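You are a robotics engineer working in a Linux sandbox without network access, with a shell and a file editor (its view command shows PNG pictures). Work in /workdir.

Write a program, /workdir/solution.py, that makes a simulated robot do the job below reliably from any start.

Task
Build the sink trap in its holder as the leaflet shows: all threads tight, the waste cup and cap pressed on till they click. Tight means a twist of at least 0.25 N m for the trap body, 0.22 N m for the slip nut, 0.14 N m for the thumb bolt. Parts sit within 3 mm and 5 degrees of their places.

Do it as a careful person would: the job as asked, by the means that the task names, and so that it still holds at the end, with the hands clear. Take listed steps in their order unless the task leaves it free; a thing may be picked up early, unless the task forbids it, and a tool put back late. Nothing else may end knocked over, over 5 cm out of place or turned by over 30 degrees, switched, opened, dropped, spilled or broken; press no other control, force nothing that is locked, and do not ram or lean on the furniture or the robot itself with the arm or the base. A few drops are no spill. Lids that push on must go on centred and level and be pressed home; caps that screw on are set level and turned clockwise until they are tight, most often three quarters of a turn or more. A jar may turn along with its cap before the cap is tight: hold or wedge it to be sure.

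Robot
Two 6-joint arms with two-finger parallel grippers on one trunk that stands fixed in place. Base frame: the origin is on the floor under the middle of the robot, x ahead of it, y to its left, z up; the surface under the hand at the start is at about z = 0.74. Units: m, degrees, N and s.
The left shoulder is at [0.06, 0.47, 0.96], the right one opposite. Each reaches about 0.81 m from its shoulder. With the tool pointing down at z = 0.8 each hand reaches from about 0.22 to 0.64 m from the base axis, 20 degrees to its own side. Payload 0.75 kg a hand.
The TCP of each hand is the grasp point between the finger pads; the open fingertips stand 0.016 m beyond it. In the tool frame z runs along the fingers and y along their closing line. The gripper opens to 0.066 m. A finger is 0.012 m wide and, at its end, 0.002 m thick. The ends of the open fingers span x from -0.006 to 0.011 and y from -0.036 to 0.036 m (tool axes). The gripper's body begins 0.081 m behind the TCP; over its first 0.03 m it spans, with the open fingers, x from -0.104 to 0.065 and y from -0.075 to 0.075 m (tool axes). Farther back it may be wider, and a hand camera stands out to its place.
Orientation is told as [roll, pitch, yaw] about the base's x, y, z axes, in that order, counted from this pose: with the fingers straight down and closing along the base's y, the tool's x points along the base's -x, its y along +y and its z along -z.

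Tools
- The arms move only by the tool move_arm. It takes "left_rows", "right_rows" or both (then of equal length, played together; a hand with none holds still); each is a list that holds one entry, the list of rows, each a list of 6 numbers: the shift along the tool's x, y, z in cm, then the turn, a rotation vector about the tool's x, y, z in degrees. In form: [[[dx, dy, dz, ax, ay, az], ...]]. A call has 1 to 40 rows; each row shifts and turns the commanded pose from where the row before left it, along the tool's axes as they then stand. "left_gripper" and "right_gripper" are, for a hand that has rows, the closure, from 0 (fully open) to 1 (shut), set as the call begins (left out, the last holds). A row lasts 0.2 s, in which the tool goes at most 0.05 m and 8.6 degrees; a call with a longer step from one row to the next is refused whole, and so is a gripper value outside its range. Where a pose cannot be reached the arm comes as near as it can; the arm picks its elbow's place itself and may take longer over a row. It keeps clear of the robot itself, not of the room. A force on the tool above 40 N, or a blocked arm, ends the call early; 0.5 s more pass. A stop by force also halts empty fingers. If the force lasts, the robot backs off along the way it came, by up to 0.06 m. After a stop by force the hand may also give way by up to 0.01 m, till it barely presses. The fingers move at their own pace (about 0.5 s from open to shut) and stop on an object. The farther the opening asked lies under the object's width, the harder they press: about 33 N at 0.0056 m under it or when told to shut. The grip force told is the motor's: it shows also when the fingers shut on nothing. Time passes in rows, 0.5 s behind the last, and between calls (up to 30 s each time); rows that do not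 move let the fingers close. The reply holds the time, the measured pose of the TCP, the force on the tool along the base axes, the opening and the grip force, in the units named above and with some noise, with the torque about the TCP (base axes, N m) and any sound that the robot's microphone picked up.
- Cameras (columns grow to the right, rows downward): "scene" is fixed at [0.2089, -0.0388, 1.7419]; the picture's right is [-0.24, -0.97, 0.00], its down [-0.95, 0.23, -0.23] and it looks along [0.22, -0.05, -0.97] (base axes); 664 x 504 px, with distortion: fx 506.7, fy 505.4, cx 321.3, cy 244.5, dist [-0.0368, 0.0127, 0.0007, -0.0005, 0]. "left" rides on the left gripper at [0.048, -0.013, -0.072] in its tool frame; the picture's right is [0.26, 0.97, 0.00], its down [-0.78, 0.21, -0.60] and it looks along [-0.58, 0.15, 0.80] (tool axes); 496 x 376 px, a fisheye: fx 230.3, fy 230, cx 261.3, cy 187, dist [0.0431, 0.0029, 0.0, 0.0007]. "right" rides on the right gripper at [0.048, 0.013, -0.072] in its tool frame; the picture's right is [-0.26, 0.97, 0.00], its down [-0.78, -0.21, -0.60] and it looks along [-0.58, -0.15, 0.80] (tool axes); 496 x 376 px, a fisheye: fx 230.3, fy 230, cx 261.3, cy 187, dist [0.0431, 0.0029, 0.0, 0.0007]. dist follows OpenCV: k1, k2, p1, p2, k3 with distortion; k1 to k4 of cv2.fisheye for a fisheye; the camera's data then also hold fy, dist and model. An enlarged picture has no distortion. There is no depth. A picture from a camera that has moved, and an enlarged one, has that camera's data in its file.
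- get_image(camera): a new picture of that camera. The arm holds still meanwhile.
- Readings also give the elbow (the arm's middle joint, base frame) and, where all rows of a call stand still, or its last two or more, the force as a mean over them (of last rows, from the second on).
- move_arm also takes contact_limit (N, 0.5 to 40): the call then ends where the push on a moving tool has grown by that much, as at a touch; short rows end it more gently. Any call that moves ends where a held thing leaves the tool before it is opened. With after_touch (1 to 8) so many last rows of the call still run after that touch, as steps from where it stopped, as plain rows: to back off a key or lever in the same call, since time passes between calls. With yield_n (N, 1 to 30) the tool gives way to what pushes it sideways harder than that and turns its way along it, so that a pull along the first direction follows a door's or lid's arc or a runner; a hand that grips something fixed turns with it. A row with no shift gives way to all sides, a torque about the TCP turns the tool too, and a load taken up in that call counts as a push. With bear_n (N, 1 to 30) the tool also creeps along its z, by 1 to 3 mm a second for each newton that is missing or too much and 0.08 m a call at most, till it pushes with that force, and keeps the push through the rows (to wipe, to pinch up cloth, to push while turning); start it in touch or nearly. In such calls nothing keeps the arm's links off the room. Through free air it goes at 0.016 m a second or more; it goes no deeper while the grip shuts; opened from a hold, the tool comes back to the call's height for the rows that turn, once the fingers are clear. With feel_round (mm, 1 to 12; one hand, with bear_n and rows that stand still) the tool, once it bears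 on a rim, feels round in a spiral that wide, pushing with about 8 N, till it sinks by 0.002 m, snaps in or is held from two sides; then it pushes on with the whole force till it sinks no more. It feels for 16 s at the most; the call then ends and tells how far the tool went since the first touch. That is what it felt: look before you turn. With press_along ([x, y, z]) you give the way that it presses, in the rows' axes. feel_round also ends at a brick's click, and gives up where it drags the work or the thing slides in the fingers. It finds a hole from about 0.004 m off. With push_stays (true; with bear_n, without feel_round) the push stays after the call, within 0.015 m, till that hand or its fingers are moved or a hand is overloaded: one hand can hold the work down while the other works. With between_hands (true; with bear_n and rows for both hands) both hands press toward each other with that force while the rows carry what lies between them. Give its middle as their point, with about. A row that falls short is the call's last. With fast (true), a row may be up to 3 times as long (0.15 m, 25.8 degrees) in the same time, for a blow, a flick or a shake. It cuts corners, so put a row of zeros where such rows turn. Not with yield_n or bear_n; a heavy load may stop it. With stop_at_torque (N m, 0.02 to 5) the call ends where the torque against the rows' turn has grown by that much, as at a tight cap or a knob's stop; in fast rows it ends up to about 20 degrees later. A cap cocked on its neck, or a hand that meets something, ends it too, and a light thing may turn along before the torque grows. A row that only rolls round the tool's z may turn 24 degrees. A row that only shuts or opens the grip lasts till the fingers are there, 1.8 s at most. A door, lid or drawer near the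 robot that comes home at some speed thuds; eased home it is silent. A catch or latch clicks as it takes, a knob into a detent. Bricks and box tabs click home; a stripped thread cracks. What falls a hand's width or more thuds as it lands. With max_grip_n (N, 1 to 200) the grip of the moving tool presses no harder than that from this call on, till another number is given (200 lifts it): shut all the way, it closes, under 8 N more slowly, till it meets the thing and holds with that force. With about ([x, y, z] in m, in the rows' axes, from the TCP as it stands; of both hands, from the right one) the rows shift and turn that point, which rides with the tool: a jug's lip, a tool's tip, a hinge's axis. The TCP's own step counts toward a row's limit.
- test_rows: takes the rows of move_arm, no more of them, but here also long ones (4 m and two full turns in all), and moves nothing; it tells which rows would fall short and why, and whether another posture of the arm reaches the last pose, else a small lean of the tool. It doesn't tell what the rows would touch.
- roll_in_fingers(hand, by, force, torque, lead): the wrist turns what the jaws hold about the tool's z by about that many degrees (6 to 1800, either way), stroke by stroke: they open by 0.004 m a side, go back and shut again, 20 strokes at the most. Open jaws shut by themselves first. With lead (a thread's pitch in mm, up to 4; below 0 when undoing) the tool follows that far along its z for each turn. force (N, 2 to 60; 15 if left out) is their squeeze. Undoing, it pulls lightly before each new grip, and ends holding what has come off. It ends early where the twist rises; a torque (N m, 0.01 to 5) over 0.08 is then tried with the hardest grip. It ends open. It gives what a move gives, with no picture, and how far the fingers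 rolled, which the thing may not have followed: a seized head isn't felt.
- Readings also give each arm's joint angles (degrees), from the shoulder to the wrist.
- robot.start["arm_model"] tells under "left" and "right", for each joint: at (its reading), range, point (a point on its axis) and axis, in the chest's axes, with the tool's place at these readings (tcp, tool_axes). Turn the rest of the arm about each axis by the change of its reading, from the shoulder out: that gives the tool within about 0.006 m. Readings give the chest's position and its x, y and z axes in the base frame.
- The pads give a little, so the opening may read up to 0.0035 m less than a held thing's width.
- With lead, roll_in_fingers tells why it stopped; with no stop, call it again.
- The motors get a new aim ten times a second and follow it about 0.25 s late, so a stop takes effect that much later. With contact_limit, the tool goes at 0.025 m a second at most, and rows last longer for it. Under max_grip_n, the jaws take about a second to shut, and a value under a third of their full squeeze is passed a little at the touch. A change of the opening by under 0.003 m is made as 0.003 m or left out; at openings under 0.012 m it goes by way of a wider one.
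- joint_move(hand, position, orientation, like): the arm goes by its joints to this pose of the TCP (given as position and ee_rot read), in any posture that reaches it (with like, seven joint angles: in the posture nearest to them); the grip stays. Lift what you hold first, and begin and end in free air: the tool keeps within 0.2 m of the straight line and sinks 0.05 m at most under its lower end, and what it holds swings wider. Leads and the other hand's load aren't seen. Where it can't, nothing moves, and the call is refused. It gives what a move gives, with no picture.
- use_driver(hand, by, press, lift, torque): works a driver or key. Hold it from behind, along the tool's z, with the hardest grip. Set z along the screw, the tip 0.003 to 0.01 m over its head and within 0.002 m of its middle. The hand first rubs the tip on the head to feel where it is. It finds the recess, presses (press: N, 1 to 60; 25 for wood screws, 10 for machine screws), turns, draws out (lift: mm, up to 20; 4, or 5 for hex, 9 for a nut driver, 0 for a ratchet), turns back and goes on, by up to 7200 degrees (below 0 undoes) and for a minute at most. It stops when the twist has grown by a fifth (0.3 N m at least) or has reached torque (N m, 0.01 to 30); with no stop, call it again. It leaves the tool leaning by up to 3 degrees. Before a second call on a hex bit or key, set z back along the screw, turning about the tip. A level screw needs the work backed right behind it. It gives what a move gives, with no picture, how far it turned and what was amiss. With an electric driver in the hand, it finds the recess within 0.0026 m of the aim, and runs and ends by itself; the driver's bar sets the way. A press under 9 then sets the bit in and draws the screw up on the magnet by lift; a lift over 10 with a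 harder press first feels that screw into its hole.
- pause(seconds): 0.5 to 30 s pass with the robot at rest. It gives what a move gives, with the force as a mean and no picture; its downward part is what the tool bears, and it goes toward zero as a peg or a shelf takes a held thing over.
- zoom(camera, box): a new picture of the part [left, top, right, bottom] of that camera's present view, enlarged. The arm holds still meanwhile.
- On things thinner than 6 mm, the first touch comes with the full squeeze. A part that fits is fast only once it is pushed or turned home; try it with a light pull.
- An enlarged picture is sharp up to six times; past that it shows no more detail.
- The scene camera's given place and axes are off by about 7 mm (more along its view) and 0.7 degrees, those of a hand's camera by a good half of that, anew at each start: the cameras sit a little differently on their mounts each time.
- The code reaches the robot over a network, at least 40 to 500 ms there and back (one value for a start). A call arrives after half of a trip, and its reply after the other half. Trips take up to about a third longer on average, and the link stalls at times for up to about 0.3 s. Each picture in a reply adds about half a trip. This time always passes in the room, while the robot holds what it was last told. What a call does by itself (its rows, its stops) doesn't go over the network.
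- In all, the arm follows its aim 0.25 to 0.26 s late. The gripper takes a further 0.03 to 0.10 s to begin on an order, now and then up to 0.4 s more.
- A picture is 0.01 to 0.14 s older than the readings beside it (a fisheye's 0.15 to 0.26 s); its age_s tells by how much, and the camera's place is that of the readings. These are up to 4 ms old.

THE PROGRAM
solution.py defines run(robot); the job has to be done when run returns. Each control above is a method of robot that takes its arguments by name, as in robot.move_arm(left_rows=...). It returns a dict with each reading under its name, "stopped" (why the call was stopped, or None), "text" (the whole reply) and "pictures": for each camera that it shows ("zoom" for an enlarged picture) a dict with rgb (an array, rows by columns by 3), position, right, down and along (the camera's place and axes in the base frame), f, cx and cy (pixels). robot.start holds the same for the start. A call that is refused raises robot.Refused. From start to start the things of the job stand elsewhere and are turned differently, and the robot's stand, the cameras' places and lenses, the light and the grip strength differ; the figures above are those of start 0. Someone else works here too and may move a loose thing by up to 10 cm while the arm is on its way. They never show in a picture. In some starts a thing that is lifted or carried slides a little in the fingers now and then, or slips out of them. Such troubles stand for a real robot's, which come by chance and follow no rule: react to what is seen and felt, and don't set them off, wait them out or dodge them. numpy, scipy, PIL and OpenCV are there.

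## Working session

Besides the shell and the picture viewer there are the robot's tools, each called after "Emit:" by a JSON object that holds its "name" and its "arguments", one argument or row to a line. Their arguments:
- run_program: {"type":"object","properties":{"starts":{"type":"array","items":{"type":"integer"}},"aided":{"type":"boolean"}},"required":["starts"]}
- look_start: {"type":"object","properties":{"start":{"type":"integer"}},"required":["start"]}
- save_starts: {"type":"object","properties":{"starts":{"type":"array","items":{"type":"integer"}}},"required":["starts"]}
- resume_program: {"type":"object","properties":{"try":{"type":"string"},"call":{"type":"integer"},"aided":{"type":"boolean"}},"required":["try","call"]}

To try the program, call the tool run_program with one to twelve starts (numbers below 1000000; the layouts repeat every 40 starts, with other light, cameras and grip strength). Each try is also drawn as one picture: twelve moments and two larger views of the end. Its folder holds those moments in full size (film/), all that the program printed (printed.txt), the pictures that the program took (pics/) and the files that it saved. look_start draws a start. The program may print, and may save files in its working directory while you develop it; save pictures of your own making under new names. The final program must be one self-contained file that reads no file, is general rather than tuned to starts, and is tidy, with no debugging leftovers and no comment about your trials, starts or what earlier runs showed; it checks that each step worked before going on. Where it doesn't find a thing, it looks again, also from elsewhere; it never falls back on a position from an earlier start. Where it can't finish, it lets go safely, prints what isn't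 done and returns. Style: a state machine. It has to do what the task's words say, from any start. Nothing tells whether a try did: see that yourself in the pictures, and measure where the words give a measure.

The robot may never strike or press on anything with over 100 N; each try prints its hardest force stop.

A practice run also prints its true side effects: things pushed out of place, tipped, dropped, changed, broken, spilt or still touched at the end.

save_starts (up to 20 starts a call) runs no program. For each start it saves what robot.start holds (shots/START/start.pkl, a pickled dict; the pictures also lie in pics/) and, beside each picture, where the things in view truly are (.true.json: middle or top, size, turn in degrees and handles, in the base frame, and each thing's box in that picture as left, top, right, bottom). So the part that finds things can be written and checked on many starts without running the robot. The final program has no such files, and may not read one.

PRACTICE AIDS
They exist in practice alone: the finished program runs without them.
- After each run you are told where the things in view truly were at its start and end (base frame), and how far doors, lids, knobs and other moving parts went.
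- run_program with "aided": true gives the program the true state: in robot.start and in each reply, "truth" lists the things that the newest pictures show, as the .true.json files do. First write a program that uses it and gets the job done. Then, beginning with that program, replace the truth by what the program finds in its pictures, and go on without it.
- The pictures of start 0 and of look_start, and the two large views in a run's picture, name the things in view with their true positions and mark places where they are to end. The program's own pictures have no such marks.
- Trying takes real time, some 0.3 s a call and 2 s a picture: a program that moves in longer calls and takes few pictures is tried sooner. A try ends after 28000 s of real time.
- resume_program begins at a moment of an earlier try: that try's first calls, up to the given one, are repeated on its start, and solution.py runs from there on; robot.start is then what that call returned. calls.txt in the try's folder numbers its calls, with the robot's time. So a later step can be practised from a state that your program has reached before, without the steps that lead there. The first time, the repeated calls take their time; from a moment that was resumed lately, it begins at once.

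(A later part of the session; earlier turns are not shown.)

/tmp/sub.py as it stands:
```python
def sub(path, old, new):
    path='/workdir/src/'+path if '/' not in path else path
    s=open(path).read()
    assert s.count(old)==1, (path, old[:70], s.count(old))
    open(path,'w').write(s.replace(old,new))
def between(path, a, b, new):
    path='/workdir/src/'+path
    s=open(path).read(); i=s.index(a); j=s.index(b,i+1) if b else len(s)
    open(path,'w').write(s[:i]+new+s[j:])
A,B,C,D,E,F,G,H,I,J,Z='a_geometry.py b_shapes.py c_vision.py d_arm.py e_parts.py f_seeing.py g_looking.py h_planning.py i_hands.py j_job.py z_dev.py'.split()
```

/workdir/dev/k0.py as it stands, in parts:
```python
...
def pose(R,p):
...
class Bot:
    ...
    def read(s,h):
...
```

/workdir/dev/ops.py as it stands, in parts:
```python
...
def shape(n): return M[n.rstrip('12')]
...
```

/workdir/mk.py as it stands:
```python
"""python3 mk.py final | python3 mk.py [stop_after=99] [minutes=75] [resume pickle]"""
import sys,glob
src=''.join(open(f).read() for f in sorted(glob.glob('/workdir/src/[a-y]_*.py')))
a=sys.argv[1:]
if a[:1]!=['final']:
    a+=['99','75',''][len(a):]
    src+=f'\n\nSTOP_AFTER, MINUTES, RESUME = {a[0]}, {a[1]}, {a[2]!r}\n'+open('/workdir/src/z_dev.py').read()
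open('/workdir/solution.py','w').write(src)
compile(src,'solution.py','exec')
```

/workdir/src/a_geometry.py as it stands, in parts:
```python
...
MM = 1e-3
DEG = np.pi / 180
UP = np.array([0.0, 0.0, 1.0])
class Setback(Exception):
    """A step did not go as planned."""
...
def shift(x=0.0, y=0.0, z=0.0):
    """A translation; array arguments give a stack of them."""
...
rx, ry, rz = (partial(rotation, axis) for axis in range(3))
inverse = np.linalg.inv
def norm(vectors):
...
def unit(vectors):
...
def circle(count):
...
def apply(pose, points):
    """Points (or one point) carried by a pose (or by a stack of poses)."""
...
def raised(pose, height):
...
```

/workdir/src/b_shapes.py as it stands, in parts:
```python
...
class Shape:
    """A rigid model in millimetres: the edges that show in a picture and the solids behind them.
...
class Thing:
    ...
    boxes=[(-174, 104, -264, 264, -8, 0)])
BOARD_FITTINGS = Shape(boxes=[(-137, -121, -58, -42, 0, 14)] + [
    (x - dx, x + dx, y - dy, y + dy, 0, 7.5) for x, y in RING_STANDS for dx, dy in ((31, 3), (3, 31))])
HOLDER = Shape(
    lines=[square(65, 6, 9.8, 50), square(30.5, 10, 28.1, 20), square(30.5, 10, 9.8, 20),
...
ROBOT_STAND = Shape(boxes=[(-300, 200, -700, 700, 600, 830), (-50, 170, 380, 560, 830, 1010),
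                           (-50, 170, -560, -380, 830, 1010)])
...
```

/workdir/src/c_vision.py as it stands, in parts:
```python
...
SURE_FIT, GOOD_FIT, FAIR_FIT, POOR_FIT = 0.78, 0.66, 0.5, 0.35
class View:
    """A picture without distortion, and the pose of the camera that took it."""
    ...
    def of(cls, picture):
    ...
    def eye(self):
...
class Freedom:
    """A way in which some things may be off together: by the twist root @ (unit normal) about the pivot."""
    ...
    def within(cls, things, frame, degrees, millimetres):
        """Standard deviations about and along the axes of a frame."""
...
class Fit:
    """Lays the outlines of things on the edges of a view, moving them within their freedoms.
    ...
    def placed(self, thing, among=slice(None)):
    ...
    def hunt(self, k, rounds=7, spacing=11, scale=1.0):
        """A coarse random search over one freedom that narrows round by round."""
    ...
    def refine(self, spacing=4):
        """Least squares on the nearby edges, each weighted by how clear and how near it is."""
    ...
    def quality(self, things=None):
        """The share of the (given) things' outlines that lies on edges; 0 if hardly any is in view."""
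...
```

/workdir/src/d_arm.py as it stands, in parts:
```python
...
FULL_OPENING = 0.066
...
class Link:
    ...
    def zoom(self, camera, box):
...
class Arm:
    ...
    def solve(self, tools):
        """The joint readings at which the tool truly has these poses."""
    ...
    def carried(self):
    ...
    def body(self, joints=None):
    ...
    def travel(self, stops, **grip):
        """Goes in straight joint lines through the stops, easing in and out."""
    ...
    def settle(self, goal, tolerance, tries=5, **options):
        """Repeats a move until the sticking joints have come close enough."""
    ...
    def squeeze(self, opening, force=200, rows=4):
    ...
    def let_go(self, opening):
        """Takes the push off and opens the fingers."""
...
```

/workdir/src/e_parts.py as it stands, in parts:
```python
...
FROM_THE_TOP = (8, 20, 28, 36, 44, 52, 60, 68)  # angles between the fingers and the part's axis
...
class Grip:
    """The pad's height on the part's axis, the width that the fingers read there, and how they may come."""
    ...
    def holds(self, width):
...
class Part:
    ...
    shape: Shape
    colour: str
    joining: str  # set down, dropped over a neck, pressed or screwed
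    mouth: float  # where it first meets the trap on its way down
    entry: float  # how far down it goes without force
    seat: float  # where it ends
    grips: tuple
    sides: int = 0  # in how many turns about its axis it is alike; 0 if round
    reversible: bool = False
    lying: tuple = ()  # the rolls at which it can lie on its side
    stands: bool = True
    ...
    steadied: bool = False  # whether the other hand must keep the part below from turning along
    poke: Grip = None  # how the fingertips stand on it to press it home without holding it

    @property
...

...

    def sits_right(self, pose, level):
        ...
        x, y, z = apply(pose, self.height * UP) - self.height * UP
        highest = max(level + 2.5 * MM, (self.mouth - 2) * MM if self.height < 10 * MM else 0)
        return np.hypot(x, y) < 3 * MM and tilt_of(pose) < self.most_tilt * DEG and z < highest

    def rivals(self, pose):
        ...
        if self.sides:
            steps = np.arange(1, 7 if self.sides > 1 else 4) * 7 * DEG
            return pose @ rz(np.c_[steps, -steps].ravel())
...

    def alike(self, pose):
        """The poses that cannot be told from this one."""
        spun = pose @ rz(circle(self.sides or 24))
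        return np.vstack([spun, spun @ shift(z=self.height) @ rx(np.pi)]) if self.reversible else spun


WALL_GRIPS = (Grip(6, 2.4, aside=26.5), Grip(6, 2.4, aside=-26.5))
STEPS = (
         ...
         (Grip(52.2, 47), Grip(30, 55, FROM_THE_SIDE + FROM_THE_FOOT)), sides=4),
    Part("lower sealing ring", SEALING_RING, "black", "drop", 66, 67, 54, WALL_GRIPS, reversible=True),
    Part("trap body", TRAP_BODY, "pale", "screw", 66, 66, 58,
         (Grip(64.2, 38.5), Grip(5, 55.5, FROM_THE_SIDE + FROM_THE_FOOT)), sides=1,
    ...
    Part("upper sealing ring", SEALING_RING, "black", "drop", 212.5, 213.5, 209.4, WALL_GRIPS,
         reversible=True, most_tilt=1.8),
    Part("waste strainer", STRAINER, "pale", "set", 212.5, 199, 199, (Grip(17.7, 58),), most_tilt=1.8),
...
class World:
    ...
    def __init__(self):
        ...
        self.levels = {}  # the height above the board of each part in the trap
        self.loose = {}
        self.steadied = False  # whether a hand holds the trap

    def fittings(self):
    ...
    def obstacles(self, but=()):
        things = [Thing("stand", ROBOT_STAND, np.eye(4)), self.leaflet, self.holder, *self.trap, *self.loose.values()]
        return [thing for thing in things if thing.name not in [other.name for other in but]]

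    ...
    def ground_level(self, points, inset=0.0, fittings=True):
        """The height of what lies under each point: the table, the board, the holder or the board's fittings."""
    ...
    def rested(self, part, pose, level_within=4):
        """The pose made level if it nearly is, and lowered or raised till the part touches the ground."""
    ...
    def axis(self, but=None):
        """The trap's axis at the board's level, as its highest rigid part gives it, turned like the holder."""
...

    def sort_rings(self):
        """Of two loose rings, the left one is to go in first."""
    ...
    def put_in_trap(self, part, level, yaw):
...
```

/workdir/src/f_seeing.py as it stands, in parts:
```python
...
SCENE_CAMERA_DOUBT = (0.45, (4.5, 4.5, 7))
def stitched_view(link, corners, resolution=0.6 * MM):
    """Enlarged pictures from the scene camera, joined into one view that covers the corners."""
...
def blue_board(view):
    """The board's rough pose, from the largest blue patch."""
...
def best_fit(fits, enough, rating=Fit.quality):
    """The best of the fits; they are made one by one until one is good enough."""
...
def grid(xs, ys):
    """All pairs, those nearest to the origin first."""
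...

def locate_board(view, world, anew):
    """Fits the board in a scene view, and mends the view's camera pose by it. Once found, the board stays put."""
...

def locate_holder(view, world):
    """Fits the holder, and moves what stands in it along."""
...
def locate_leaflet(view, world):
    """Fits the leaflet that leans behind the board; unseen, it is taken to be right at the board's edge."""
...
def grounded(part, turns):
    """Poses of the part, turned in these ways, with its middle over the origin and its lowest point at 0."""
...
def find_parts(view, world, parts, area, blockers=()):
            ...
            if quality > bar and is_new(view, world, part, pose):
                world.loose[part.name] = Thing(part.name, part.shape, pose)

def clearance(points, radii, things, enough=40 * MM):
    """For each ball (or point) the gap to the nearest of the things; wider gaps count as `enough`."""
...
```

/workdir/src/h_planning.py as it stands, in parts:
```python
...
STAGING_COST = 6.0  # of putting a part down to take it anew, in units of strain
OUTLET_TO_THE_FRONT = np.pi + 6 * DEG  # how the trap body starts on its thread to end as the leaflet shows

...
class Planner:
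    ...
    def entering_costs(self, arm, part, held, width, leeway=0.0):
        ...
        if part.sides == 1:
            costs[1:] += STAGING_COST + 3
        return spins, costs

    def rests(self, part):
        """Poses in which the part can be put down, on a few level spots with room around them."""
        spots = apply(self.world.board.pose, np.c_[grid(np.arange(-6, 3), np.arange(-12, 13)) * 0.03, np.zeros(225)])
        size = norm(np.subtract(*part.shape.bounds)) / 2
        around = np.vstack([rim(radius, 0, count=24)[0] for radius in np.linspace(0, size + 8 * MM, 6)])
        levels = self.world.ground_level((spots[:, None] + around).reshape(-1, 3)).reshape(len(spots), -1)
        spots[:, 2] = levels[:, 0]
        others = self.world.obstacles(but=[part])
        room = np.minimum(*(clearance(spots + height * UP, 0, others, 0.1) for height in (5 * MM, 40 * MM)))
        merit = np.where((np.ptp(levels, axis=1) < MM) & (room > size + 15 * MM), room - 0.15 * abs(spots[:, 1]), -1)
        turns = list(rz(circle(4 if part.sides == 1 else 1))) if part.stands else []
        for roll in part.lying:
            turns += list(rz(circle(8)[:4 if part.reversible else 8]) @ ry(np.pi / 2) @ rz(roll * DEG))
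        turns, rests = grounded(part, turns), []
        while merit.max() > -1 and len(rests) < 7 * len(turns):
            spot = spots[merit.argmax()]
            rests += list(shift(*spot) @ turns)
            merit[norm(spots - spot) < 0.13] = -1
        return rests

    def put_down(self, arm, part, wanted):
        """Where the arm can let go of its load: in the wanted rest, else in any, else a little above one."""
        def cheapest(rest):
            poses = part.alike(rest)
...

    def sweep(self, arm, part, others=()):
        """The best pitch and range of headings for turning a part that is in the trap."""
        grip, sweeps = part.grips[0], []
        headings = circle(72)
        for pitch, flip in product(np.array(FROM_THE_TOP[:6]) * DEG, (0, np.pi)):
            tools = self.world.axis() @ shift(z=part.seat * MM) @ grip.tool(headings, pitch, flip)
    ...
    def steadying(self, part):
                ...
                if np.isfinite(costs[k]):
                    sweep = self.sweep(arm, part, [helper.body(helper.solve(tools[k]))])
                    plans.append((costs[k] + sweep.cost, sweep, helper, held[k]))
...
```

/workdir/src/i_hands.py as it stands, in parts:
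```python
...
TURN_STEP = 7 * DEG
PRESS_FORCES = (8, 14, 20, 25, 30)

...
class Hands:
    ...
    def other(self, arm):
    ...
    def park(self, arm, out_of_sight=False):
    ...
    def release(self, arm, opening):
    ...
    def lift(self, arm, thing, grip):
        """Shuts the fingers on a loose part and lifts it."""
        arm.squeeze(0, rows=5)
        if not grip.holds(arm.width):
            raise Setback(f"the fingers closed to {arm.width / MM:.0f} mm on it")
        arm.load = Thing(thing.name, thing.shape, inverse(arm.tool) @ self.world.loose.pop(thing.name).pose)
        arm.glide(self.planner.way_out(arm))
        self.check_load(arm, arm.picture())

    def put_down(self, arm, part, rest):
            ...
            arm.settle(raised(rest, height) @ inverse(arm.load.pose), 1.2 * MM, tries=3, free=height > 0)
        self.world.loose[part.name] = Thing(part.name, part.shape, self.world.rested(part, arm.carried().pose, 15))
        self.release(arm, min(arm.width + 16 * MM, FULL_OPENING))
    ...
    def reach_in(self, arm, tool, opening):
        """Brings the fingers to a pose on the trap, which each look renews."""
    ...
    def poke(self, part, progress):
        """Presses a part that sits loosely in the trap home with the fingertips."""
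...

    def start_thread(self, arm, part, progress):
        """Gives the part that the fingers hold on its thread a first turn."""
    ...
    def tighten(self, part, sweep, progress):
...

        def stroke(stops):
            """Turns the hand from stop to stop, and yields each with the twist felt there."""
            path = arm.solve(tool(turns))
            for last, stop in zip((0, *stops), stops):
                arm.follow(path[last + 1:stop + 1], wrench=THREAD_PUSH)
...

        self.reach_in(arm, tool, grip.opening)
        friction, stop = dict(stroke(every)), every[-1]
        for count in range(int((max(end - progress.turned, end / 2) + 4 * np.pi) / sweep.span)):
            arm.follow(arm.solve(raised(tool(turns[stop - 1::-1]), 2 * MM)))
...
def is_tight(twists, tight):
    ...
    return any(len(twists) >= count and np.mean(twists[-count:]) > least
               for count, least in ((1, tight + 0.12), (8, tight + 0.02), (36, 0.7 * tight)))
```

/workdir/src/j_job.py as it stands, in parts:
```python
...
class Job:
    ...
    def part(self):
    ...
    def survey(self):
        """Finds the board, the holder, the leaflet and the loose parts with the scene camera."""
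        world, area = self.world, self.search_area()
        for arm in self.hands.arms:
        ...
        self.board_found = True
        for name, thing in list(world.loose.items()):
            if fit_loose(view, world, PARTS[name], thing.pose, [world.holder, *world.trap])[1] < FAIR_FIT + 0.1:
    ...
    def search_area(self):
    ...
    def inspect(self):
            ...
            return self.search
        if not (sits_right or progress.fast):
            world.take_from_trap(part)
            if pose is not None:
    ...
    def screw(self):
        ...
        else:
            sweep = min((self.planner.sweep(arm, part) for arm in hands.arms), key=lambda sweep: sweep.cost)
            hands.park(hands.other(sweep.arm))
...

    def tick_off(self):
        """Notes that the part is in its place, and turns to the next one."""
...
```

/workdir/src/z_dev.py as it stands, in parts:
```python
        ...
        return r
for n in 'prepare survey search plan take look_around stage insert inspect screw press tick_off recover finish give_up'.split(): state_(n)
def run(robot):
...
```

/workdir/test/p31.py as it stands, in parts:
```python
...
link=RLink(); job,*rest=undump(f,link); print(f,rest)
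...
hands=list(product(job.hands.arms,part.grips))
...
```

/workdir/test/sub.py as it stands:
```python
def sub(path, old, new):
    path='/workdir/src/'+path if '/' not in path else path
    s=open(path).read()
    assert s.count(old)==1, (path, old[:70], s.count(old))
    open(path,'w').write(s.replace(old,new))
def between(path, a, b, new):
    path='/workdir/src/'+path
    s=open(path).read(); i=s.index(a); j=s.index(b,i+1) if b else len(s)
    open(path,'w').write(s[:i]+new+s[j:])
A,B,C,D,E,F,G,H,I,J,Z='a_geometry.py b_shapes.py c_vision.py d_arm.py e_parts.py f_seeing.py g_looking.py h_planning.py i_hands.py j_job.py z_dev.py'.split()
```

```bash
cd /workdir; cat > /tmp/e1.py <<'EOF'
exec(open('/workdir/test/sub.py').read())
# 1 tube direction
between(E,'    def alike(self, pose):','WALL_GRIPS','''    def alike(self, pose):
        """The poses that are as good as this one."""
        return pose @ rz(circle(self.sides or 24))


''')
sub(E,'''    reversible: bool = False
''','''    reversible: bool = False  # whether it looks the same upside down
''')
sub(E,'''        self.loose = {}
''','''        self.loose, self.last_loose = {}, {}
        self.scene_mending = None  # the motion from the scene camera's told pose to its true one
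''')
sub(E,'''    def sort_rings(self):''','''    def note_loose(self, part, pose):
        self.loose[part.name] = self.last_loose[part.name] = Thing(part.name, part.shape, pose)

    def foot_first(self, part, pose):
        """Of two ends that look alike, the foot is the one nearer to where the part last stood, or to the board."""
        before, ends = self.last_loose.get(part.name, self.board).pose, np.outer((0, part.height), UP)
        poses = [pose] + [pose @ shift(z=part.height) @ rx(np.pi)] * part.reversible
        return min(poses, key=lambda one: norm(apply(one, ends) - apply(before, ends)).sum())

    def sort_rings(self):''')
sub(F,'''                world.loose[part.name] = Thing(part.name, part.shape, pose)''','''                world.note_loose(part, world.foot_first(part, pose))''')
sub(I,'''        self.world.loose[part.name] = Thing(part.name, part.shape, self.world.rested(part, arm.carried().pose, 15))''',
'''        self.world.note_loose(part, self.world.rested(part, arm.carried().pose, 15))''')
sub(J,'''                world.loose[part.name] = Thing(part.name, part.shape, pose)''','''                world.note_loose(part, pose)''')
# 2 post
sub(B,'''BOARD_FITTINGS = Shape(boxes=[(-137, -121, -58, -42, 0, 14)] + [
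    (x - dx, x + dx, y - dy, y + dy, 0, 7.5) for x, y in RING_STANDS for dx, dy in ((31, 3), (3, 31))])
''','''BOARD_FITTINGS = Shape(boxes=[(x - dx, x + dx, y - dy, y + dy, 0, 7.5)
                              for x, y in RING_STANDS for dx, dy in ((31, 3), (3, 31))])
BOLT_POST = Shape(tubes=[(0, 8, 0, 14)])
BOLT_POST_PLACE = shift(-129 * MM, -50 * MM)
''')
sub(E,'''        things = [Thing("stand", ROBOT_STAND, np.eye(4)), self.leaflet, self.holder, *self.trap, *self.loose.values()]
''','''        things = [Thing("stand", ROBOT_STAND, np.eye(4)), Thing("post", BOLT_POST, self.board.pose @ BOLT_POST_PLACE),
                  self.leaflet, self.holder, *self.trap, *self.loose.values()]
''')
# 3 board may move
between(F,'def locate_board','def locate_holder','''def locate_board(view, world):
    """Fits the board in a scene view. The first such fit also mends the camera's pose, for this view and later ones."""
    first = world.scene_mending is None
    mending = np.eye(4) if first else world.scene_mending
    view.pose = mending @ view.pose
    freedoms = [Freedom.within([world.board], view.pose, *(SCENE_CAMERA_DOUBT if first else (0.01, 0.1))),
                Freedom.within([world.board], world.board.pose, (0, 0, 2), (10, 10, 0))]

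    def fits():
        yield Fit(view, [world.board], [], freedoms).refine().refine()
        for _ in range(4):
            fit = Fit(view, [world.board], [], freedoms)
            for k, scale in ((1, 1.0), (0, 1.2), (1, 0.2), (0, 0.4)):
                fit.hunt(k, rounds=5, spacing=20, scale=scale)
            yield fit.refine().refine()

    fit = best_fit(fits(), GOOD_FIT)
    if fit.quality() < FAIR_FIT:
        raise Setback("the board's outline is not clear")
    seen, found = fit.placed(world.board), fit.placed(world.board, slice(1, None))
    world.board.pose, world.scene_mending = found, found @ inverse(seen) @ mending
    view.pose = found @ inverse(seen) @ view.pose


''')
between(J,'        world, area = self.world, self.search_area()','        for name, thing in list(world.loose','''        world, area, first = self.world, self.search_area(), self.world.scene_mending is None
        for arm in self.hands.arms:
            if first:
                arm.travel([self.hands.parkings[arm.side][1]])
            else:
                self.hands.park(arm, out_of_sight=True)
        if not self.board_found:
            size = View.of(self.link.robot.start["pictures"]["scene"]).size
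            world.board.pose = blue_board(self.link.zoom("scene", (0, 0, *size)))
        corners = np.array([(x, y, z) for z, x, y in product((0, 0.08), area[:, 0], area[::-1, 1])])
        view, self.board_found = stitched_view(self.link, apply(world.board.pose, corners)), False
        locate_board(view, world)
        self.board_found = True
        if first:
            world.holder.pose = world.board.pose
            locate_leaflet(view, world)
        locate_holder(view, world)
''')
# 4 centre
sub(E,'''    poke: Grip = None  # how the fingertips stand on it to press it home without holding it''',
'''    poke: Grip = None  # how the fingers push it home, or a ring to the middle, without holding it''')
sub(E,'''"drop", 66, 67, 54, WALL_GRIPS, reversible=True),''','''"drop", 66, 67, 54, WALL_GRIPS,
         reversible=True, poke=Grip(8, 56)),''')
sub(E,'''         reversible=True, most_tilt=1.8),''','''         reversible=True, most_tilt=1.8, poke=Grip(-1, 56)),''')
sub(H,'''    def sweep(self, arm, part, others=()):
        """The best pitch and range of headings for turning a part that is in the trap."""
        grip, sweeps = part.grips[0], []
        headings = circle(72)
        for pitch, flip in product(np.array(FROM_THE_TOP[:6]) * DEG, (0, np.pi)):''','''    def sweep(self, arms, part, grip, others=()):
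        """The best arm, pitch and range of headings for going round a part that is in the trap."""
        headings, sweeps = circle(72), []
        for arm, pitch, flip in product(arms, np.array(FROM_THE_TOP[:6]) * DEG, (0, np.pi)):''')
sub(H,'''self.sweep(arm, part, [helper.body(helper.solve(tools[k]))])''','''self.sweep([arm], part, part.grips[0], [helper.body(helper.solve(tools[k]))])''')
sub(J,'''min((self.planner.sweep(arm, part) for arm in hands.arms), key=lambda sweep: sweep.cost)''','''self.planner.sweep(hands.arms, part, part.grips[0])''')
sub(I,'''    def start_thread(self''','''    def centre(self, part):
        """Shuts the fingers gently round a ring that hangs askew, from three sides, so that it drops into place."""
        def tool(turn=0.0):
            held = part.poke.tool(sweep.start - turn, sweep.pitch, sweep.flip)
            return self.world.axis() @ shift(z=part.seat * MM) @ held

        sweep = self.planner.sweep(self.arms, part, part.poke)
        arm = sweep.arm
        self.park(self.other(arm))
        self.reach_in(arm, tool, FULL_OPENING)
        for turn in np.linspace(0, min(sweep.span, np.pi / 2), 3):
            arm.settle(tool(turn), 1.2 * MM, tries=3, free=False)
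            arm.squeeze(0, force=8, rows=6)
            arm.let_go(FULL_OPENING)
        self.release(arm, FULL_OPENING)
        return arm

    def start_thread(self''')
sub(I,'''        arm.squeeze(0, rows=5)
        if not grip.holds(arm.width):
            raise Setback(f"the fingers closed to {arm.width / MM:.0f} mm on it")
        arm.load = Thing(thing.name, thing.shape, inverse(arm.tool) @ self.world.loose.pop(thing.name).pose)
''','''        arm.squeeze(0, rows=5)
        del self.world.loose[thing.name]
        if not grip.holds(arm.width):
            raise Setback(f"the fingers closed to {arm.width / MM:.0f} mm on it")
        arm.load = Thing(thing.name, thing.shape, inverse(arm.tool) @ thing.pose)
''')
sub(J,'''        if not (sits_right or progress.fast):
''','''        if part.joining == "drop" and not sits_right and pose is not None and progress.pokes < 2:
            if norm(apply(inverse(world.axis()), pose[:3, 3])[:2]) < 5 * MM:
                return self.centre
        if not (sits_right or progress.fast):
''')
sub(J,'''    def tick_off(self):''','''    def centre(self):
        self.world.put_in_trap(self.part, self.part.seat * MM, 0.0)
        self.progress.pokes += 1
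        self.arm = self.hands.centre(self.part)
        return self.inspect

    def tick_off(self):''')
sub(Z,"inspect screw press tick_off","inspect screw press centre tick_off")
# 5
sub(I,'''        def stroke(stops):
            """Turns the hand from stop to stop, and yields each with the twist felt there."""
            path = arm.solve(tool(turns))
''','''        def stroke(stops, height=0.0):
            """Turns the hand from stop to stop, and yields each with the twist felt there."""
            path = arm.solve(raised(tool(turns), height))
''')
sub(I,'''        self.reach_in(arm, tool, grip.opening)
        friction, stop = dict(stroke(every)), every[-1]
''','''        self.reach_in(arm, lambda: raised(tool(), 5 * MM), grip.opening)
        friction, stop = dict(stroke(every, 5 * MM)), every[-1]
''')
sub(E,'''np.arange(1, 7 if self.sides > 1 else 4) * 7 * DEG''','''np.arange(7, 180 / self.sides, 7) * DEG''')
# 6,7,9,10
sub(I,'''               for count, least in ((1, tight + 0.12), (8, tight + 0.02), (36, 0.7 * tight)))''',
'''               for count, least in ((1, max(tight + 0.12, 0.3)), (3, tight + 0.07), (8, tight + 0.02), (36, 0.7 * tight)))''')
sub(I,'(8, 14, 20, 25, 30)','(8, 14, 20, 24, 27)')
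sub(E,'''        highest = max(level + 2.5 * MM, (self.mouth - 2) * MM if self.height < 10 * MM else 0)
''','''        highest = max(level + (4 if self.turns else 2.5) * MM, (self.mouth - 2) * MM if self.height < 10 * MM else 0)
''')
sub(H,'np.pi + 6 * DEG','np.pi + 7.5 * DEG')
sub(H,'costs[1:] += STAGING_COST + 3','costs[1:] += 3 * STAGING_COST')
EOF
python3 /tmp/e1.py; cat test/plans.py; cat test/p31.py; cat test/replay.py; ls test
```

```text
exec(open('/workdir/test/common.py').read())
class FakeRobot:
    start=pickle.load(open('/workdir/shots/0/start.pkl','rb'))
class FakeArm(Arm):
    q=None
    joints=property(lambda s: Arm.joints.fget(s) if s.q is None else s.q)
def truth_world(s):
    T=TRUTH[s]; w=World(); c=T['trap holder']['centre']; w.board.pose=shift(c[0],c[1],BOARD_TOP); w.holder.pose=w.board.pose.copy()
    lf=T.get('sink trap leaflet'); w.leaflet.pose=w.board.pose@LEAFLET_PLACE
    if lf: w.leaflet.pose=shift(*lf['centre'][:2],.741)@rz((lf['yaw']+90)*DEG)@shift(-.0965)@ry(-63*DEG)
    rng=np.random.default_rng(s)
    for p in STEPS:
        if 'ring' in p.name: w.loose[p.name]=Thing(p.name,p.shape,w.board.pose@shift(-.045,.125 if 'lower' in p.name else -.125,.0075)); continue
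        t=T[p.name]; ti=t['tilt']*DEG; m=np.array(t['centre'])
        if ti>1: R=rz(rng.uniform(0,7))@ry(ti)@rz(rng.choice([1,-1])*np.pi/2)
        elif ti>.05:
            l=m-w.board.pose[:3,3]; d=[abs(l[0]+.175),abs(l[1]+.265),abs(l[0]-.105),abs(l[1]-.265)]; R=rz(np.pi+np.argmin(d)*np.pi/2)@ry(ti)
        else: R=rz((t['yaw']-90)*DEG)
        w.loose[p.name]=Thing(p.name,p.shape,w.rested(p,shift(*m)@R@shift(-.0147*(p.sides==1),0,-p.height/2)))
    return w
if __name__=='__main__':
  for s in map(int,sys.argv[1:]):
    w=truth_world(s); link=Link(FakeRobot); arms=[FakeArm(link,h) for h in SHOULDERS]; P=Planner(w,arms); out=[]; t0=time.process_time()
    for a in arms: a.q=parking(a,np.array([.2,0,1.7]))[0]; a.has_bearings=True
    for p in STEPS:
        txt=''; a=arms[0]; rest=a.q
        try:
            for n in range(3):
                k=P.pick(p,0,n); a=k.arm; held=inverse(k.pose)@k.tool; txt+=f'{a.side[0].upper()}{round((np.pi-tilt_of(held))/DEG)}'+('f' if held[2,0]>0 else '')
                if k.rest is None: break
                w.loose[p.name].pose=k.rest; txt+='>'+('lie' if tilt_of(k.rest)>1 else 'up')+'>'
            txt+=f':{k.cost:.1f}'; rest=a.q; r=P.route(a,a.solve(backed(k.tool,STAND_OFF))); txt+='v'*(len(r)-1)
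            a.q=a.solve(raised(k.tool,.04)); a.load=Thing(p.name,p.shape,inverse(held)); del w.loose[p.name]
            sp,c=P.entering_costs(a,p,held[None],k.grip.width*MM); r=P.route(a,a.solve(w.axis()@shift(z=(p.mouth+30)*MM)@rz(sp[c.argmin()])@held)); txt+='w'*(len(r)-1)
            if p.sides==1 and c.argmin(): txt+='(off)'
            a.q=rest; a.load=None
        except Setback as e: txt+=f' !!{e}'; w.loose.pop(p.name,0); a.q=rest; a.load=None
        w.put_in_trap(p,p.seat*MM,np.pi)
        try:
            if p.steadied: sw,h,held=P.steadying(p); txt+=f' H{round((np.pi-tilt_of(held))/DEG)}'+('f' if held[2,0]>0 else '')
            elif p.turns: sw=min((P.sweep(a,p) for a in arms),key=lambda x:x.cost)
            if p.turns: txt+=f' [{sw.arm.side[0].upper()}{sw.pitch/DEG:.0f}{"f"*(sw.flip>0)} {sw.span/DEG:.0f} {sw.cost:.1f}]'
        except Setback as e: txt+=f' !!{e}'
        out.append(p.name.split()[-1][:3]+' '+txt)
    print(s,(w.board.pose[:2,3]*100).round().astype(int),f'{time.process_time()-t0:.0f}s','|'.join(out),flush=True)
exec(open('/workdir/test/replay.py').read())
f=sorted(glob.glob('/workdir/runs/034_start31/L/job*.pkl'),key=lambda f:int(f.split('job')[1][:-4]))[-2]
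link=RLink(); job,*rest=undump(f,link); print(f,rest)
link.readings=load('034_start31',int(sorted(glob.glob('/workdir/runs/034_start31/L/0??.pkl'))[-1][-7:-4]))[0].link.readings
w=job.world; P=job.planner; part=PARTS['trap body']; pose=w.loose[part.name].pose
print(pose, w.board.pose[:3,3], {k:v.pose[:3,3] for k,v in w.loose.items()})
for arm in job.hands.arms:
  for grip in part.grips:
    tools=pose@grasps(part,grip); j=arm.solve(tools); s=strain(j); pitch=(np.pi-tilt_of(tools))/DEG
    ok=np.flatnonzero(np.isfinite(j).all(1)&(pitch<80))
    c=P.resting_costs(arm,part,pose,tools,grip.opening)
    cr=P.crowding(*arm.balls(j[ok],grip.opening),[Thing(part.name,part.shape,pose)])
    sb=strain(arm.solve(backed(tools,STAND_OFF)))
    print(arm.side,grip.height,len(ok))
    for k,x in zip(ok,cr):
        if np.isfinite(x): print('  ',k,round(pitch[k]),(j[k]/DEG).round(),s[k].round(1),sb[k].round(1),x.round(1),c[k].round(1))
print('----')
hands=list(product(job.hands.arms,part.grips))
for arm,grip in hands:
    c=P.entering_costs(arm,part,grasps(part,grip),grip.width*MM)[1]; print(arm.side,grip.height,np.isfinite(c.min(0)).sum(),c.min(),c[0].min())
rests=P.rests(part); print(len(rests),np.unique(np.array(rests)[::20,:3,3].round(2),axis=0))
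exec(open('/workdir/test/common.py').read())
class RLink:
    def __init__(s): s.readings=None; s.sounds=[]
def undump(f,link=None):
    class U(pickle.Unpickler):
        def persistent_load(s,p): return link if p[0]=='link' else PARTS[p[1]] if p[0]=='part' else globals()[p[1]]
    return U(open(f,'rb')).load()
def load(run,n,k=0):
    link=RLink(); arm,other,world,focus,doubt,rd=undump(f'/workdir/runs/{run}/L/{n:03d}.pkl',link); link.readings=rd
    f=sorted(glob.glob(f'/workdir/runs/{run}/L/{n:03d}_*.png'))[k]; foc,c=undump(f[:-3]+'cam'); rgb=cv2.imread(f)[...,::-1]
    arm.picture=lambda: View(rgb,foc,c,arm.tool@arm.mount)
    return arm,other,world,focus,doubt
def big(view,things,blockers,centre,half=110,z=3,spacing=3):
    u=view.pixels(centre); x0,y0=(u-half).astype(int); M=np.array([[z,0,-z*x0+(z-1)/2],[0,z,-z*y0+(z-1)/2]],float)
    im=cv2.warpAffine(view.rgb,M,(2*half*z,2*half*z),flags=cv2.INTER_CUBIC)
    P,_,o=outline(view,list(things),list(blockers),spacing)
    for p,i in zip(view.pixels(P),o): cv2.circle(im,tuple(int(round(x*16)) for x in M@np.r_[p,1]),16,[(0,200,0),(255,0,255),(255,128,0)][i%3],-1,cv2.LINE_AA,4)
    return im
def save(ims,cols=2):
    ims=list(ims)+[ims[0]*0]*(-len(ims)%cols)
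    cv2.imwrite('/tmp/m.png',np.vstack([np.hstack(ims[i:i+cols]) for i in range(0,len(ims),cols)])[...,::-1])
def relook(run,n,k=0):
    arm,other,world,focus,doubt=load(run,n,k)
    for t in world.trap:
        if t.name=='waste cup': world.levels[t.name]=.1715
    return look(arm.picture(),arm,other,world,focus,doubt),arm,other,world,focus
b9.py
calib.py
common.py
crop.py
handfind.py
lint.py
loads.py
loads2.py
p31.py
plans.py
replay.py
sub.py
survey.py
sv2.py
sv3.py
twists.py
```

```bash
cd /workdir; cat > /tmp/e2.py <<'EOF'
exec(open('/workdir/test/sub.py').read())
sub(I,'''        del self.world.loose[thing.name]
        if not grip.holds(arm.width):
            raise Setback(f"the fingers closed to {arm.width / MM:.0f} mm on it")
        arm.load = Thing(thing.name, thing.shape, inverse(arm.tool) @ thing.pose)
''','''        width = arm.width
        if not grip.holds(width):
            self.release(arm, grip.opening)
            del self.world.loose[thing.name]
            raise Setback(f"the fingers closed to {width / MM:.0f} mm on it")
        arm.load = Thing(thing.name, thing.shape, inverse(arm.tool) @ self.world.loose.pop(thing.name).pose)
''')
between(H,'    def rests(self, part):','    def put_down','''    def rests(self, part):
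        """Poses in which the part can be put down: for each way to turn it, a few level spots with room around."""
        world, rests = self.world, []
        spots = apply(world.board.pose, np.c_[grid(range(-8, 4), range(-18, 19)) * 0.02, np.zeros(444)])
        spots[:, 2] = world.ground_level(spots, fittings=False)
        others = [world.fittings(), *world.obstacles(but=[part])]
        turns = list(rz(circle(4 if part.sides == 1 else 1))) if part.stands else []
        for roll in part.lying:
            turns += list(rz(circle(8)) @ ry(np.pi / 2) @ rz(roll * DEG))
        for turn in grounded(part, turns):
            skin = apply(turn, part.shape.skin[::7])
            footprint = spots[:, None] + skin + 10 * MM * unit(skin * (1, 1, 0))
            levels = world.ground_level(footprint.reshape(-1, 3)).reshape(len(spots), -1)
            room = clearance(spots[:, None] + skin, 0, others, 60 * MM).min(1)
            merit = room - 0.2 * norm(spots[:, :2] - SHARED_REACH)
            merit[(np.ptp(levels, axis=1) > MM) | (room < 15 * MM)] = -np.inf
            for _ in range(6):
                if np.isfinite(merit.max()):
                    rests.append(shift(*spots[merit.argmax()]) @ turn)
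                    merit[norm(spots - spots[merit.argmax()]) < 0.1] = -np.inf
        return rests

''')
sub(H,'''OUTLET_TO_THE_FRONT =''','''SHARED_REACH = (0.38, 0.0)  # where both hands get at a thing most easily
OUTLET_TO_THE_FRONT =''')
EOF
python3 /tmp/e2.py; sed -i 's/elif p.turns: sw=min((P.sweep(a,p) for a in arms),key=lambda x:x.cost)/elif p.turns: sw=P.sweep(arms,p,p.grips[0])/' test/plans.py; cat test/common.py; python3 mk.py final; (OMP_NUM_THREADS=1 python3 test/plans.py $(seq 0 19) > /tmp/pl1.txt 2>&1 & OMP_NUM_THREADS=1 python3 test/plans.py $(seq 20 39) > /tmp/pl2.txt 2>&1; wait); cat /tmp/pl1.txt /tmp/pl2.txt
```

```text
import sys,time,pickle,glob,os
os.environ['OMP_NUM_THREADS']='1'
mods=sorted(f for f in glob.glob('/workdir/src/[a-y]_*.py') if 'collect' not in f)
for f in mods: exec(compile(open(f).read(),f,'exec'))
cv2.setNumThreads(1)
np.set_printoptions(precision=2,suppress=True,linewidth=200)
TRUTH=pickle.load(open('/workdir/T.pkl','rb'))
def draw(view,things,blockers=(),im=None):
    im=view.rgb.copy() if im is None else im
    P,_,o=outline(view,list(things),list(blockers),4)
    for u,i in zip(view.pixels(P),o): cv2.circle(im,tuple(int(round(x*16)) for x in u),12,[(0,255,0),(255,0,255),(255,255,0)][i%3],-1,cv2.LINE_AA,4)
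    return im
0 [ 50 -12] 14s cup R36:0.8w|rin R36:0.0vw|bod L68>up>R36:0.1ww [R28 120 3.0]|tub R36:0.0w|was R28:0.1vw|nut R36:0.0w [R28 120 3.0]|cup R36:0.0w|rin R36:0.0ww|str R36:0.0ww|bol L112>lie>R52:0.6vww H80 [R44 100 4.4]|cap R28:0.1w
1 [50 -2] 13s cup L36:0.1|rin L36:0.0vw|bod L100f>lie>L52:1.5w [R36 100 4.2]|tub L44:0.4w|was L36:0.3w|nut L36:0.4w [R36 90 4.2]|cup R36:0.1ww|rin R36:0.1w|str R36:0.1ww|bol R100>lie>R52:0.8ww H68 [R44 70 5.6]|cap R36:0.2w
2 [55 -2] 4s cup L36:1.4|rin L36:0.9w|bod L44:1.6w [R44 80 5.5]|tub L44:1.2w|was R44:0.5w|nut R44:0.6w [R44 80 5.5]|cup R44:0.5ww|rin R44:0.5w|str R44:0.6w|bol R52:0.8ww H68f [R52 60 7.7]|cap R44:1.2w
3 [50 -6] 6s cup L52:1.5w|rin R36:0.1vw|bod L44:1.5w [R36 120 3.2]|tub L52:1.3w|was L44:1.0w|nut R36:0.1w [R36 120 3.2]|cup R36:0.0w|rin R36:0.0ww|str R36:0.0w|bol L136>lie>R52:0.7vww H80f [R44 110 3.7]|cap R36:0.0w
4 [50 -2] 6s cup L36:0.1w|rin L36:0.0w|bod L36:0.3w [R36 100 4.2]|tub L44:0.4w|was R36:0.0vww|nut R36:0.1w [R36 90 4.2]|cup R36:0.1ww|rin R36:0.1w|str R36:0.2w|bol R124>lie>R52:0.8ww H68 [R44 70 5.6]|cap R36:0.2w
5 [50 -2] 11s cup L36:0.1|rin L36:0.0vw|bod L100>lie>R44:1.0w [R36 100 4.2]|tub L44:0.4w|was L36:0.7w|nut R36:0.1w [R36 90 4.2]|cup R36:0.1w|rin R36:0.1w|str R36:0.1w|bol L60f:4.6ww H68 [R44 70 5.6]|cap R36:0.2ww
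6 [45 -6] 7s cup L36:0.1w|rin L36:0.0vw|bod L68:3.4ww [R28 120 3.0]|tub L44:0.4w|was R36:0.1vw|nut R20:0.5vww [R28 120 3.0]|cup R36:0.0w|rin R36:0.0w|str R36:0.0w|bol R124f>lie>L52:1.0ww H68f [R44 110 3.7]|cap R36:0.0ww
7 [ 45 -12] 13s cup R36:0.1w|rin R36:0.0w|bod L112f>lie>L52:3.0w [R28 120 3.0]|tub R36:0.0w|was R36:0.0vw|nut R28:0.1vww [R28 120 3.0]|cup R36:0.0w|rin R36:0.0ww|str R36:0.0w|bol R68f:3.7vww H68f [R36 90 4.3]|cap R28:0.1w
8 [45  4] 7s cup L36:0.0|rin L36:0.0ww|bod L36:0.0w [L28 120 3.1]|tub L36:0.0w|was L36:0.1w|nut L36:0.0w [L28 120 3.2]|cup R36:0.1ww|rin R36:0.1w|str R36:0.2w|bol R124>lie>R52:0.8ww H68f [L44 100 4.0]|cap R36:0.3w
9 [45 -6] 14s cup L36:0.1|rin L36:0.0w|bod L90>lie>L44:1.2w [R28 120 3.0]|tub R36:0.0w|was R28:0.1vww|nut R36:0.1vw [R28 120 3.0]|cup R36:0.0w|rin R36:0.0w|str R36:0.0w|bol L124f>lie>L52:0.8ww H68f [R44 110 3.7]|cap R36:0.0w
10 [45 -6] 11s cup L36:0.1|rin L36:0.0w|bod R136f>lie>R52:0.9w [R28 120 3.0]|tub R36:0.0w|was R36:0.1vw|nut R28:0.1vww [R28 120 3.0]|cup R36:0.0w|rin R36:0.0w|str R36:0.0w|bol L68:2.6ww H68f [R44 110 3.7]|cap R28:0.1w
11 [50  4] 4s cup L36:0.0w|rin L36:0.0w|bod L60:1.9w [L36 110 3.6]|tub L36:0.0w|was L36:0.3vw|nut L36:0.0w [L36 110 3.7]|cup R44:0.5w|rin R44:0.5w|str R44:0.6ww|bol R52:2.3w H68f [L44 80 5.0]|cap R44:1.0w
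12 [45 -2] 5s cup L36:0.0w|rin L36:0.0w|bod L52:0.8w [R36 120 3.2]|tub L36:0.0w|was L36:0.5w|nut L36:0.0w [R36 120 3.2]|cup R36:0.0w|rin R36:0.0w|str R36:0.0w|bol R68f:4.3w H68 [L44 100 4.3]|cap R28:0.2w
13 [50 -2] 13s cup L36:0.1w|rin L36:0.0w|bod L112f>lie>L44:1.3w [R36 100 4.2]|tub R36:0.0w|was R36:0.1vw|nut R36:0.0w [R36 90 4.2]|cup R36:0.1w|rin R36:0.1w|str R36:0.2w|bol R124>lie>R52:0.8ww H68 [R44 70 5.6]|cap R36:0.2w
14 [ 50 -12] 20s cup R36:0.8w|rin R36:0.0w|bod L112f>lie>L44>up>R36:0.0w [R28 120 3.0]|tub L60:2.7w|was R36:0.0vww|nut R36:0.0w [R28 120 3.0]|cup R36:0.0w|rin R36:0.0ww|str R36:0.0w|bol L100>lie>R52:0.6vww H80 [R44 100 4.4]|cap R36:0.2w
15 [45 -6] 7s cup L36:0.1|rin L36:0.0w|bod L68:5.7w [R28 120 3.0]|tub L44:0.4w|was R36:0.2vw|nut R28:0.1vw [R28 120 3.0]|cup R36:0.0w|rin R36:0.0w|str R36:0.0w|bol R112f>lie>R52:0.6ww H68f [R44 110 3.7]|cap R36:0.0w
16 [50 -6] 6s cup L44:1.1|rin R36:0.1vw|bod L60:3.1w [R36 120 3.2]|tub L52:1.3w|was R28:0.1vw|nut R36:0.0w [R36 120 3.2]|cup R36:0.0w|rin R36:0.0ww|str R44:0.3w|bol R100>lie>R52:0.7ww H80f [R44 110 3.7]|cap R36:0.1w
17 [45 -6] 12s cup L36:0.1|rin L36:0.0w|bod L112>lie>R52:0.7w [R28 120 3.0]|tub R36:0.0w|was R36:0.1vw|nut L44:0.7w [R28 120 3.0]|cup R36:0.0w|rin R36:0.0w|str R36:0.0w|bol R68f:4.0vww H68f [R44 110 3.7]|cap R28:0.1w
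18 [50 -2] 11s cup L36:0.0w|rin L36:0.0w|bod L52>up>L36:0.1w [R36 100 4.2]|tub L52:0.6w|was L36:0.5w|nut L36:0.4w [R36 90 4.2]|cup R36:0.1ww|rin R36:0.1w|str R44:0.3w|bol L60f:3.6vww H68 [R44 70 5.6]|cap R36:0.8w
19 [ 50 -12] 11s cup R36:0.8w|rin R36:0.0w|bod L52>up>R36:0.1ww [R28 120 3.0]|tub L60:2.7w|was R36:0.1vw|nut R36:0.0vww [R28 120 3.0]|cup R36:0.0w|rin R36:0.0ww|str R36:0.0ww|bol R68f:3.8vww H80 [R44 100 4.4]|cap R28:0.1w
20 [45 -6] 12s cup L36:0.1|rin L36:0.0w|bod L44f>up>L36:0.2w [R28 120 3.0]|tub R36:0.0w|was R36:0.1vw|nut R20:0.5w [R28 120 3.0]|cup R36:0.0w|rin R36:0.0w|str R36:0.0w|bol L52:0.8ww H68f [R44 110 3.7]|cap R28:0.1w
21 [50 -2] 11s cup L36:0.1|rin L36:0.0w|bod L80>lie>R52f:2.7w [R36 100 4.2]|tub L44:0.4w|was R36:0.1w|nut R36:0.0vw [R36 90 4.2]|cup R36:0.1ww|rin R36:0.1w|str R36:0.1w|bol L68:2.5ww H68 [R44 70 5.6]|cap R36:0.2w
22 [45 -6] 7s cup L36:0.0w|rin L36:0.0w|bod L68:4.8w [R28 120 3.0]|tub R36:0.0w|was L44:0.4ww|nut R36:0.0w [R28 120 3.0]|cup R36:0.0w|rin R36:0.0w|str R36:0.0w|bol R100>lie>R52:0.6ww H68f [R44 110 3.7]|cap R36:0.3w
23 [ 50 -12] 13s cup R36:0.3w|rin R28:0.1w|bod L80>lie>R52f:2.7vww [R28 120 3.0]|tub R36:0.0w|was R36:0.0w|nut R36:0.0ww [R28 120 3.0]|cup R36:0.0w|rin R36:0.0ww|str R36:0.0ww|bol R112f>lie>R52:0.6ww H80 [R44 100 4.4]|cap R36:0.0w
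24 [50 -2] 6s cup L36:0.1|rin L36:0.0vw|bod L44:1.0w [R36 100 4.2]|tub L44:0.4w|was R36:0.2vw|nut L36:0.4w [R36 90 4.2]|cup R36:0.1w|rin R36:0.1w|str R36:0.2w|bol R80f>lie>R52:0.8ww H68 [R44 70 5.6]|cap R36:0.4w
25 [ 50 -12] 18s cup R44:1.2w|rin R36:0.0w|bod L124f>lie>L44>up>R36:0.0w [R28 120 3.0]|tub L60:2.7w|was R36:0.5vw|nut R28:0.1vww [R28 120 3.0]|cup R36:0.0w|rin R36:0.0ww|str R36:0.0ww|bol R60f:2.6ww H80 [R44 100 4.4]|cap R36:0.2w
26 [55  4] 6s cup L36:0.0|rin L36:0.0w|bod L36:0.3w [L44 100 5.1]|tub L44:0.4w|was L36:0.3w|nut L44:0.8vw [L44 90 5.0]|cup R52:1.6w|rin R52:1.5w|str R52:1.3w|bol R80f>lie>L52:1.5vww H80 [L44 70 6.1]|cap R52:2.1w
27 [ 45 -16] 5s cup R36:0.0|rin R36:0.0w|bod R60:1.1ww [R28 120 3.1]|tub R36:0.0w|was R28:0.1w|nut R36:0.0vw [R28 120 3.1]|cup R36:0.0ww|rin R36:0.0ww|str R36:0.1ww|bol R60:1.1ww H80f [R36 120 3.1]|cap R28:0.1w
28 [50 -2] 11s cup L36:0.1|rin L36:0.0w|bod L100f>lie>R52f:2.7w [R36 100 4.2]|tub L44:0.4w|was L36:0.3w|nut R36:0.0vw [R36 90 4.2]|cup R36:0.1ww|rin R36:0.1w|str R36:0.1w|bol R52:0.8ww H68 [R44 70 5.6]|cap R36:0.2w
29 [50 -2] 11s cup L36:0.1|rin L36:0.0w|bod L112>lie>L52:1.5w [R36 100 4.2]|tub L44:0.4w|was L36:0.3w|nut R36:0.1w [R36 90 4.2]|cup R36:0.1ww|rin R36:0.1w|str R36:0.1w|bol L60f:3.1ww H68 [R44 70 5.6]|cap R36:0.2w
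30 [50 -2] 13s cup L36:0.1|rin L36:0.0vw|bod L44f>up>L36:0.3 [R36 100 4.2]|tub L44:0.4w|was R36:0.0w|nut L36:0.6w [R36 90 4.2]|cup R36:0.1w|rin R36:0.1w|str R36:0.1w|bol R100>lie>R52:0.8ww H68 [R44 70 5.6]|cap R36:0.5w
31 [ 55 -12] 11s cup R52:2.3w|rin R36:0.0w|bod L90f>lie>R52:0.7w [R36 120 3.3]|tub R36:0.5|was L36>up>R36:0.0w|nut R36:0.0ww [R36 120 3.3]|cup R36:0.0w|rin R36:0.0w|str R36:0.0w|bol R52:0.7w H80f [R44 80 4.9]|cap R36:0.0w
32 [50 -6] 4s cup L44:0.8|rin R36:0.1vw|bod L44:1.5w [R36 120 3.2]|tub R36:0.2w|was R36:0.0ww|nut R36:0.1w [R36 120 3.2]|cup R36:0.0w|rin R36:0.0ww|str R36:0.0w|bol R60:1.2ww H80f [R44 110 3.7]|cap R36:0.5w
33 [50 -2] 11s cup L36:0.0w|rin L36:0.0w|bod L52f>up>L36:0.3 [R36 100 4.2]|tub R36:0.0w|was R36:0.4w|nut R36:0.1w [R36 90 4.2]|cup R36:0.1ww|rin R36:0.1w|str R36:0.1w|bol L52:0.8ww H68 [R44 70 5.6]|cap R36:0.2w
34 [45 -2] 12s cup L36:0.0|rin L36:0.0w|bod L68>up>L36:0.1w [R36 120 3.2]|tub L36:0.0w|was L36:0.0w|nut R36:0.0w [R36 120 3.2]|cup R36:0.0w|rin R36:0.0w|str R36:0.0w|bol L52:0.8w H68 [L44 100 4.3]|cap R36:0.0w
35 [45 -6] 5s cup L36:0.1|rin R36:0.0w|bod L68:3.3w [R28 120 3.0]|tub R36:0.0w|was L44:0.5w|nut R28:0.1vww [R28 120 3.0]|cup R36:0.0w|rin R36:0.0w|str R36:0.0ww|bol R52:0.8ww H68f [R44 110 3.7]|cap R28:0.1w
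36 [ 50 -12] 13s cup R36:0.8w|rin R28:0.1w|bod L36f>up>R28:0.1w [R28 120 3.0]|tub R36:0.0w|was R36:0.0vw|nut R36:0.2w [R28 120 3.0]|cup R36:0.0w|rin R36:0.0ww|str R36:0.0w|bol R100>lie>R68:2.3vvw H80 [R44 100 4.4]|cap R28:0.1w
37 [50 -2] 11s cup L36:0.1|rin L36:0.0w|bod L124>lie>L52:1.5ww [R36 100 4.2]|tub L44:0.4w|was L36:0.3w|nut R36:0.1ww [R36 90 4.2]|cup R36:0.1w|rin R36:0.1w|str R36:0.2w|bol R68:2.1ww H68 [R44 70 5.6]|cap R44:0.2w
38 [45 -2] 14s cup L36:0.0w|rin L36:0.0vww|bod L90>lie>R68:2.1w [R36 120 3.2]|tub L36:0.0w|was L36:0.4w|nut R36:0.0w [R36 120 3.2]|cup R36:0.0w|rin R36:0.0w|str R36:0.0w|bol R80f>lie>R52:0.6ww H68 [L44 100 4.3]|cap R36:0.3w
39 [ 50 -12] 11s cup R36:0.8w|rin R36:0.0w|bod L52>up>R36:0.0w [R28 120 3.0]|tub R44:0.7w|was R36:0.0vw|nut R36:0.1w [R28 120 3.0]|cup R36:0.0w|rin R36:0.0ww|str R36:0.1w|bol L60:3.2w H80 [R44 100 4.4]|cap R36:0.0ww
```

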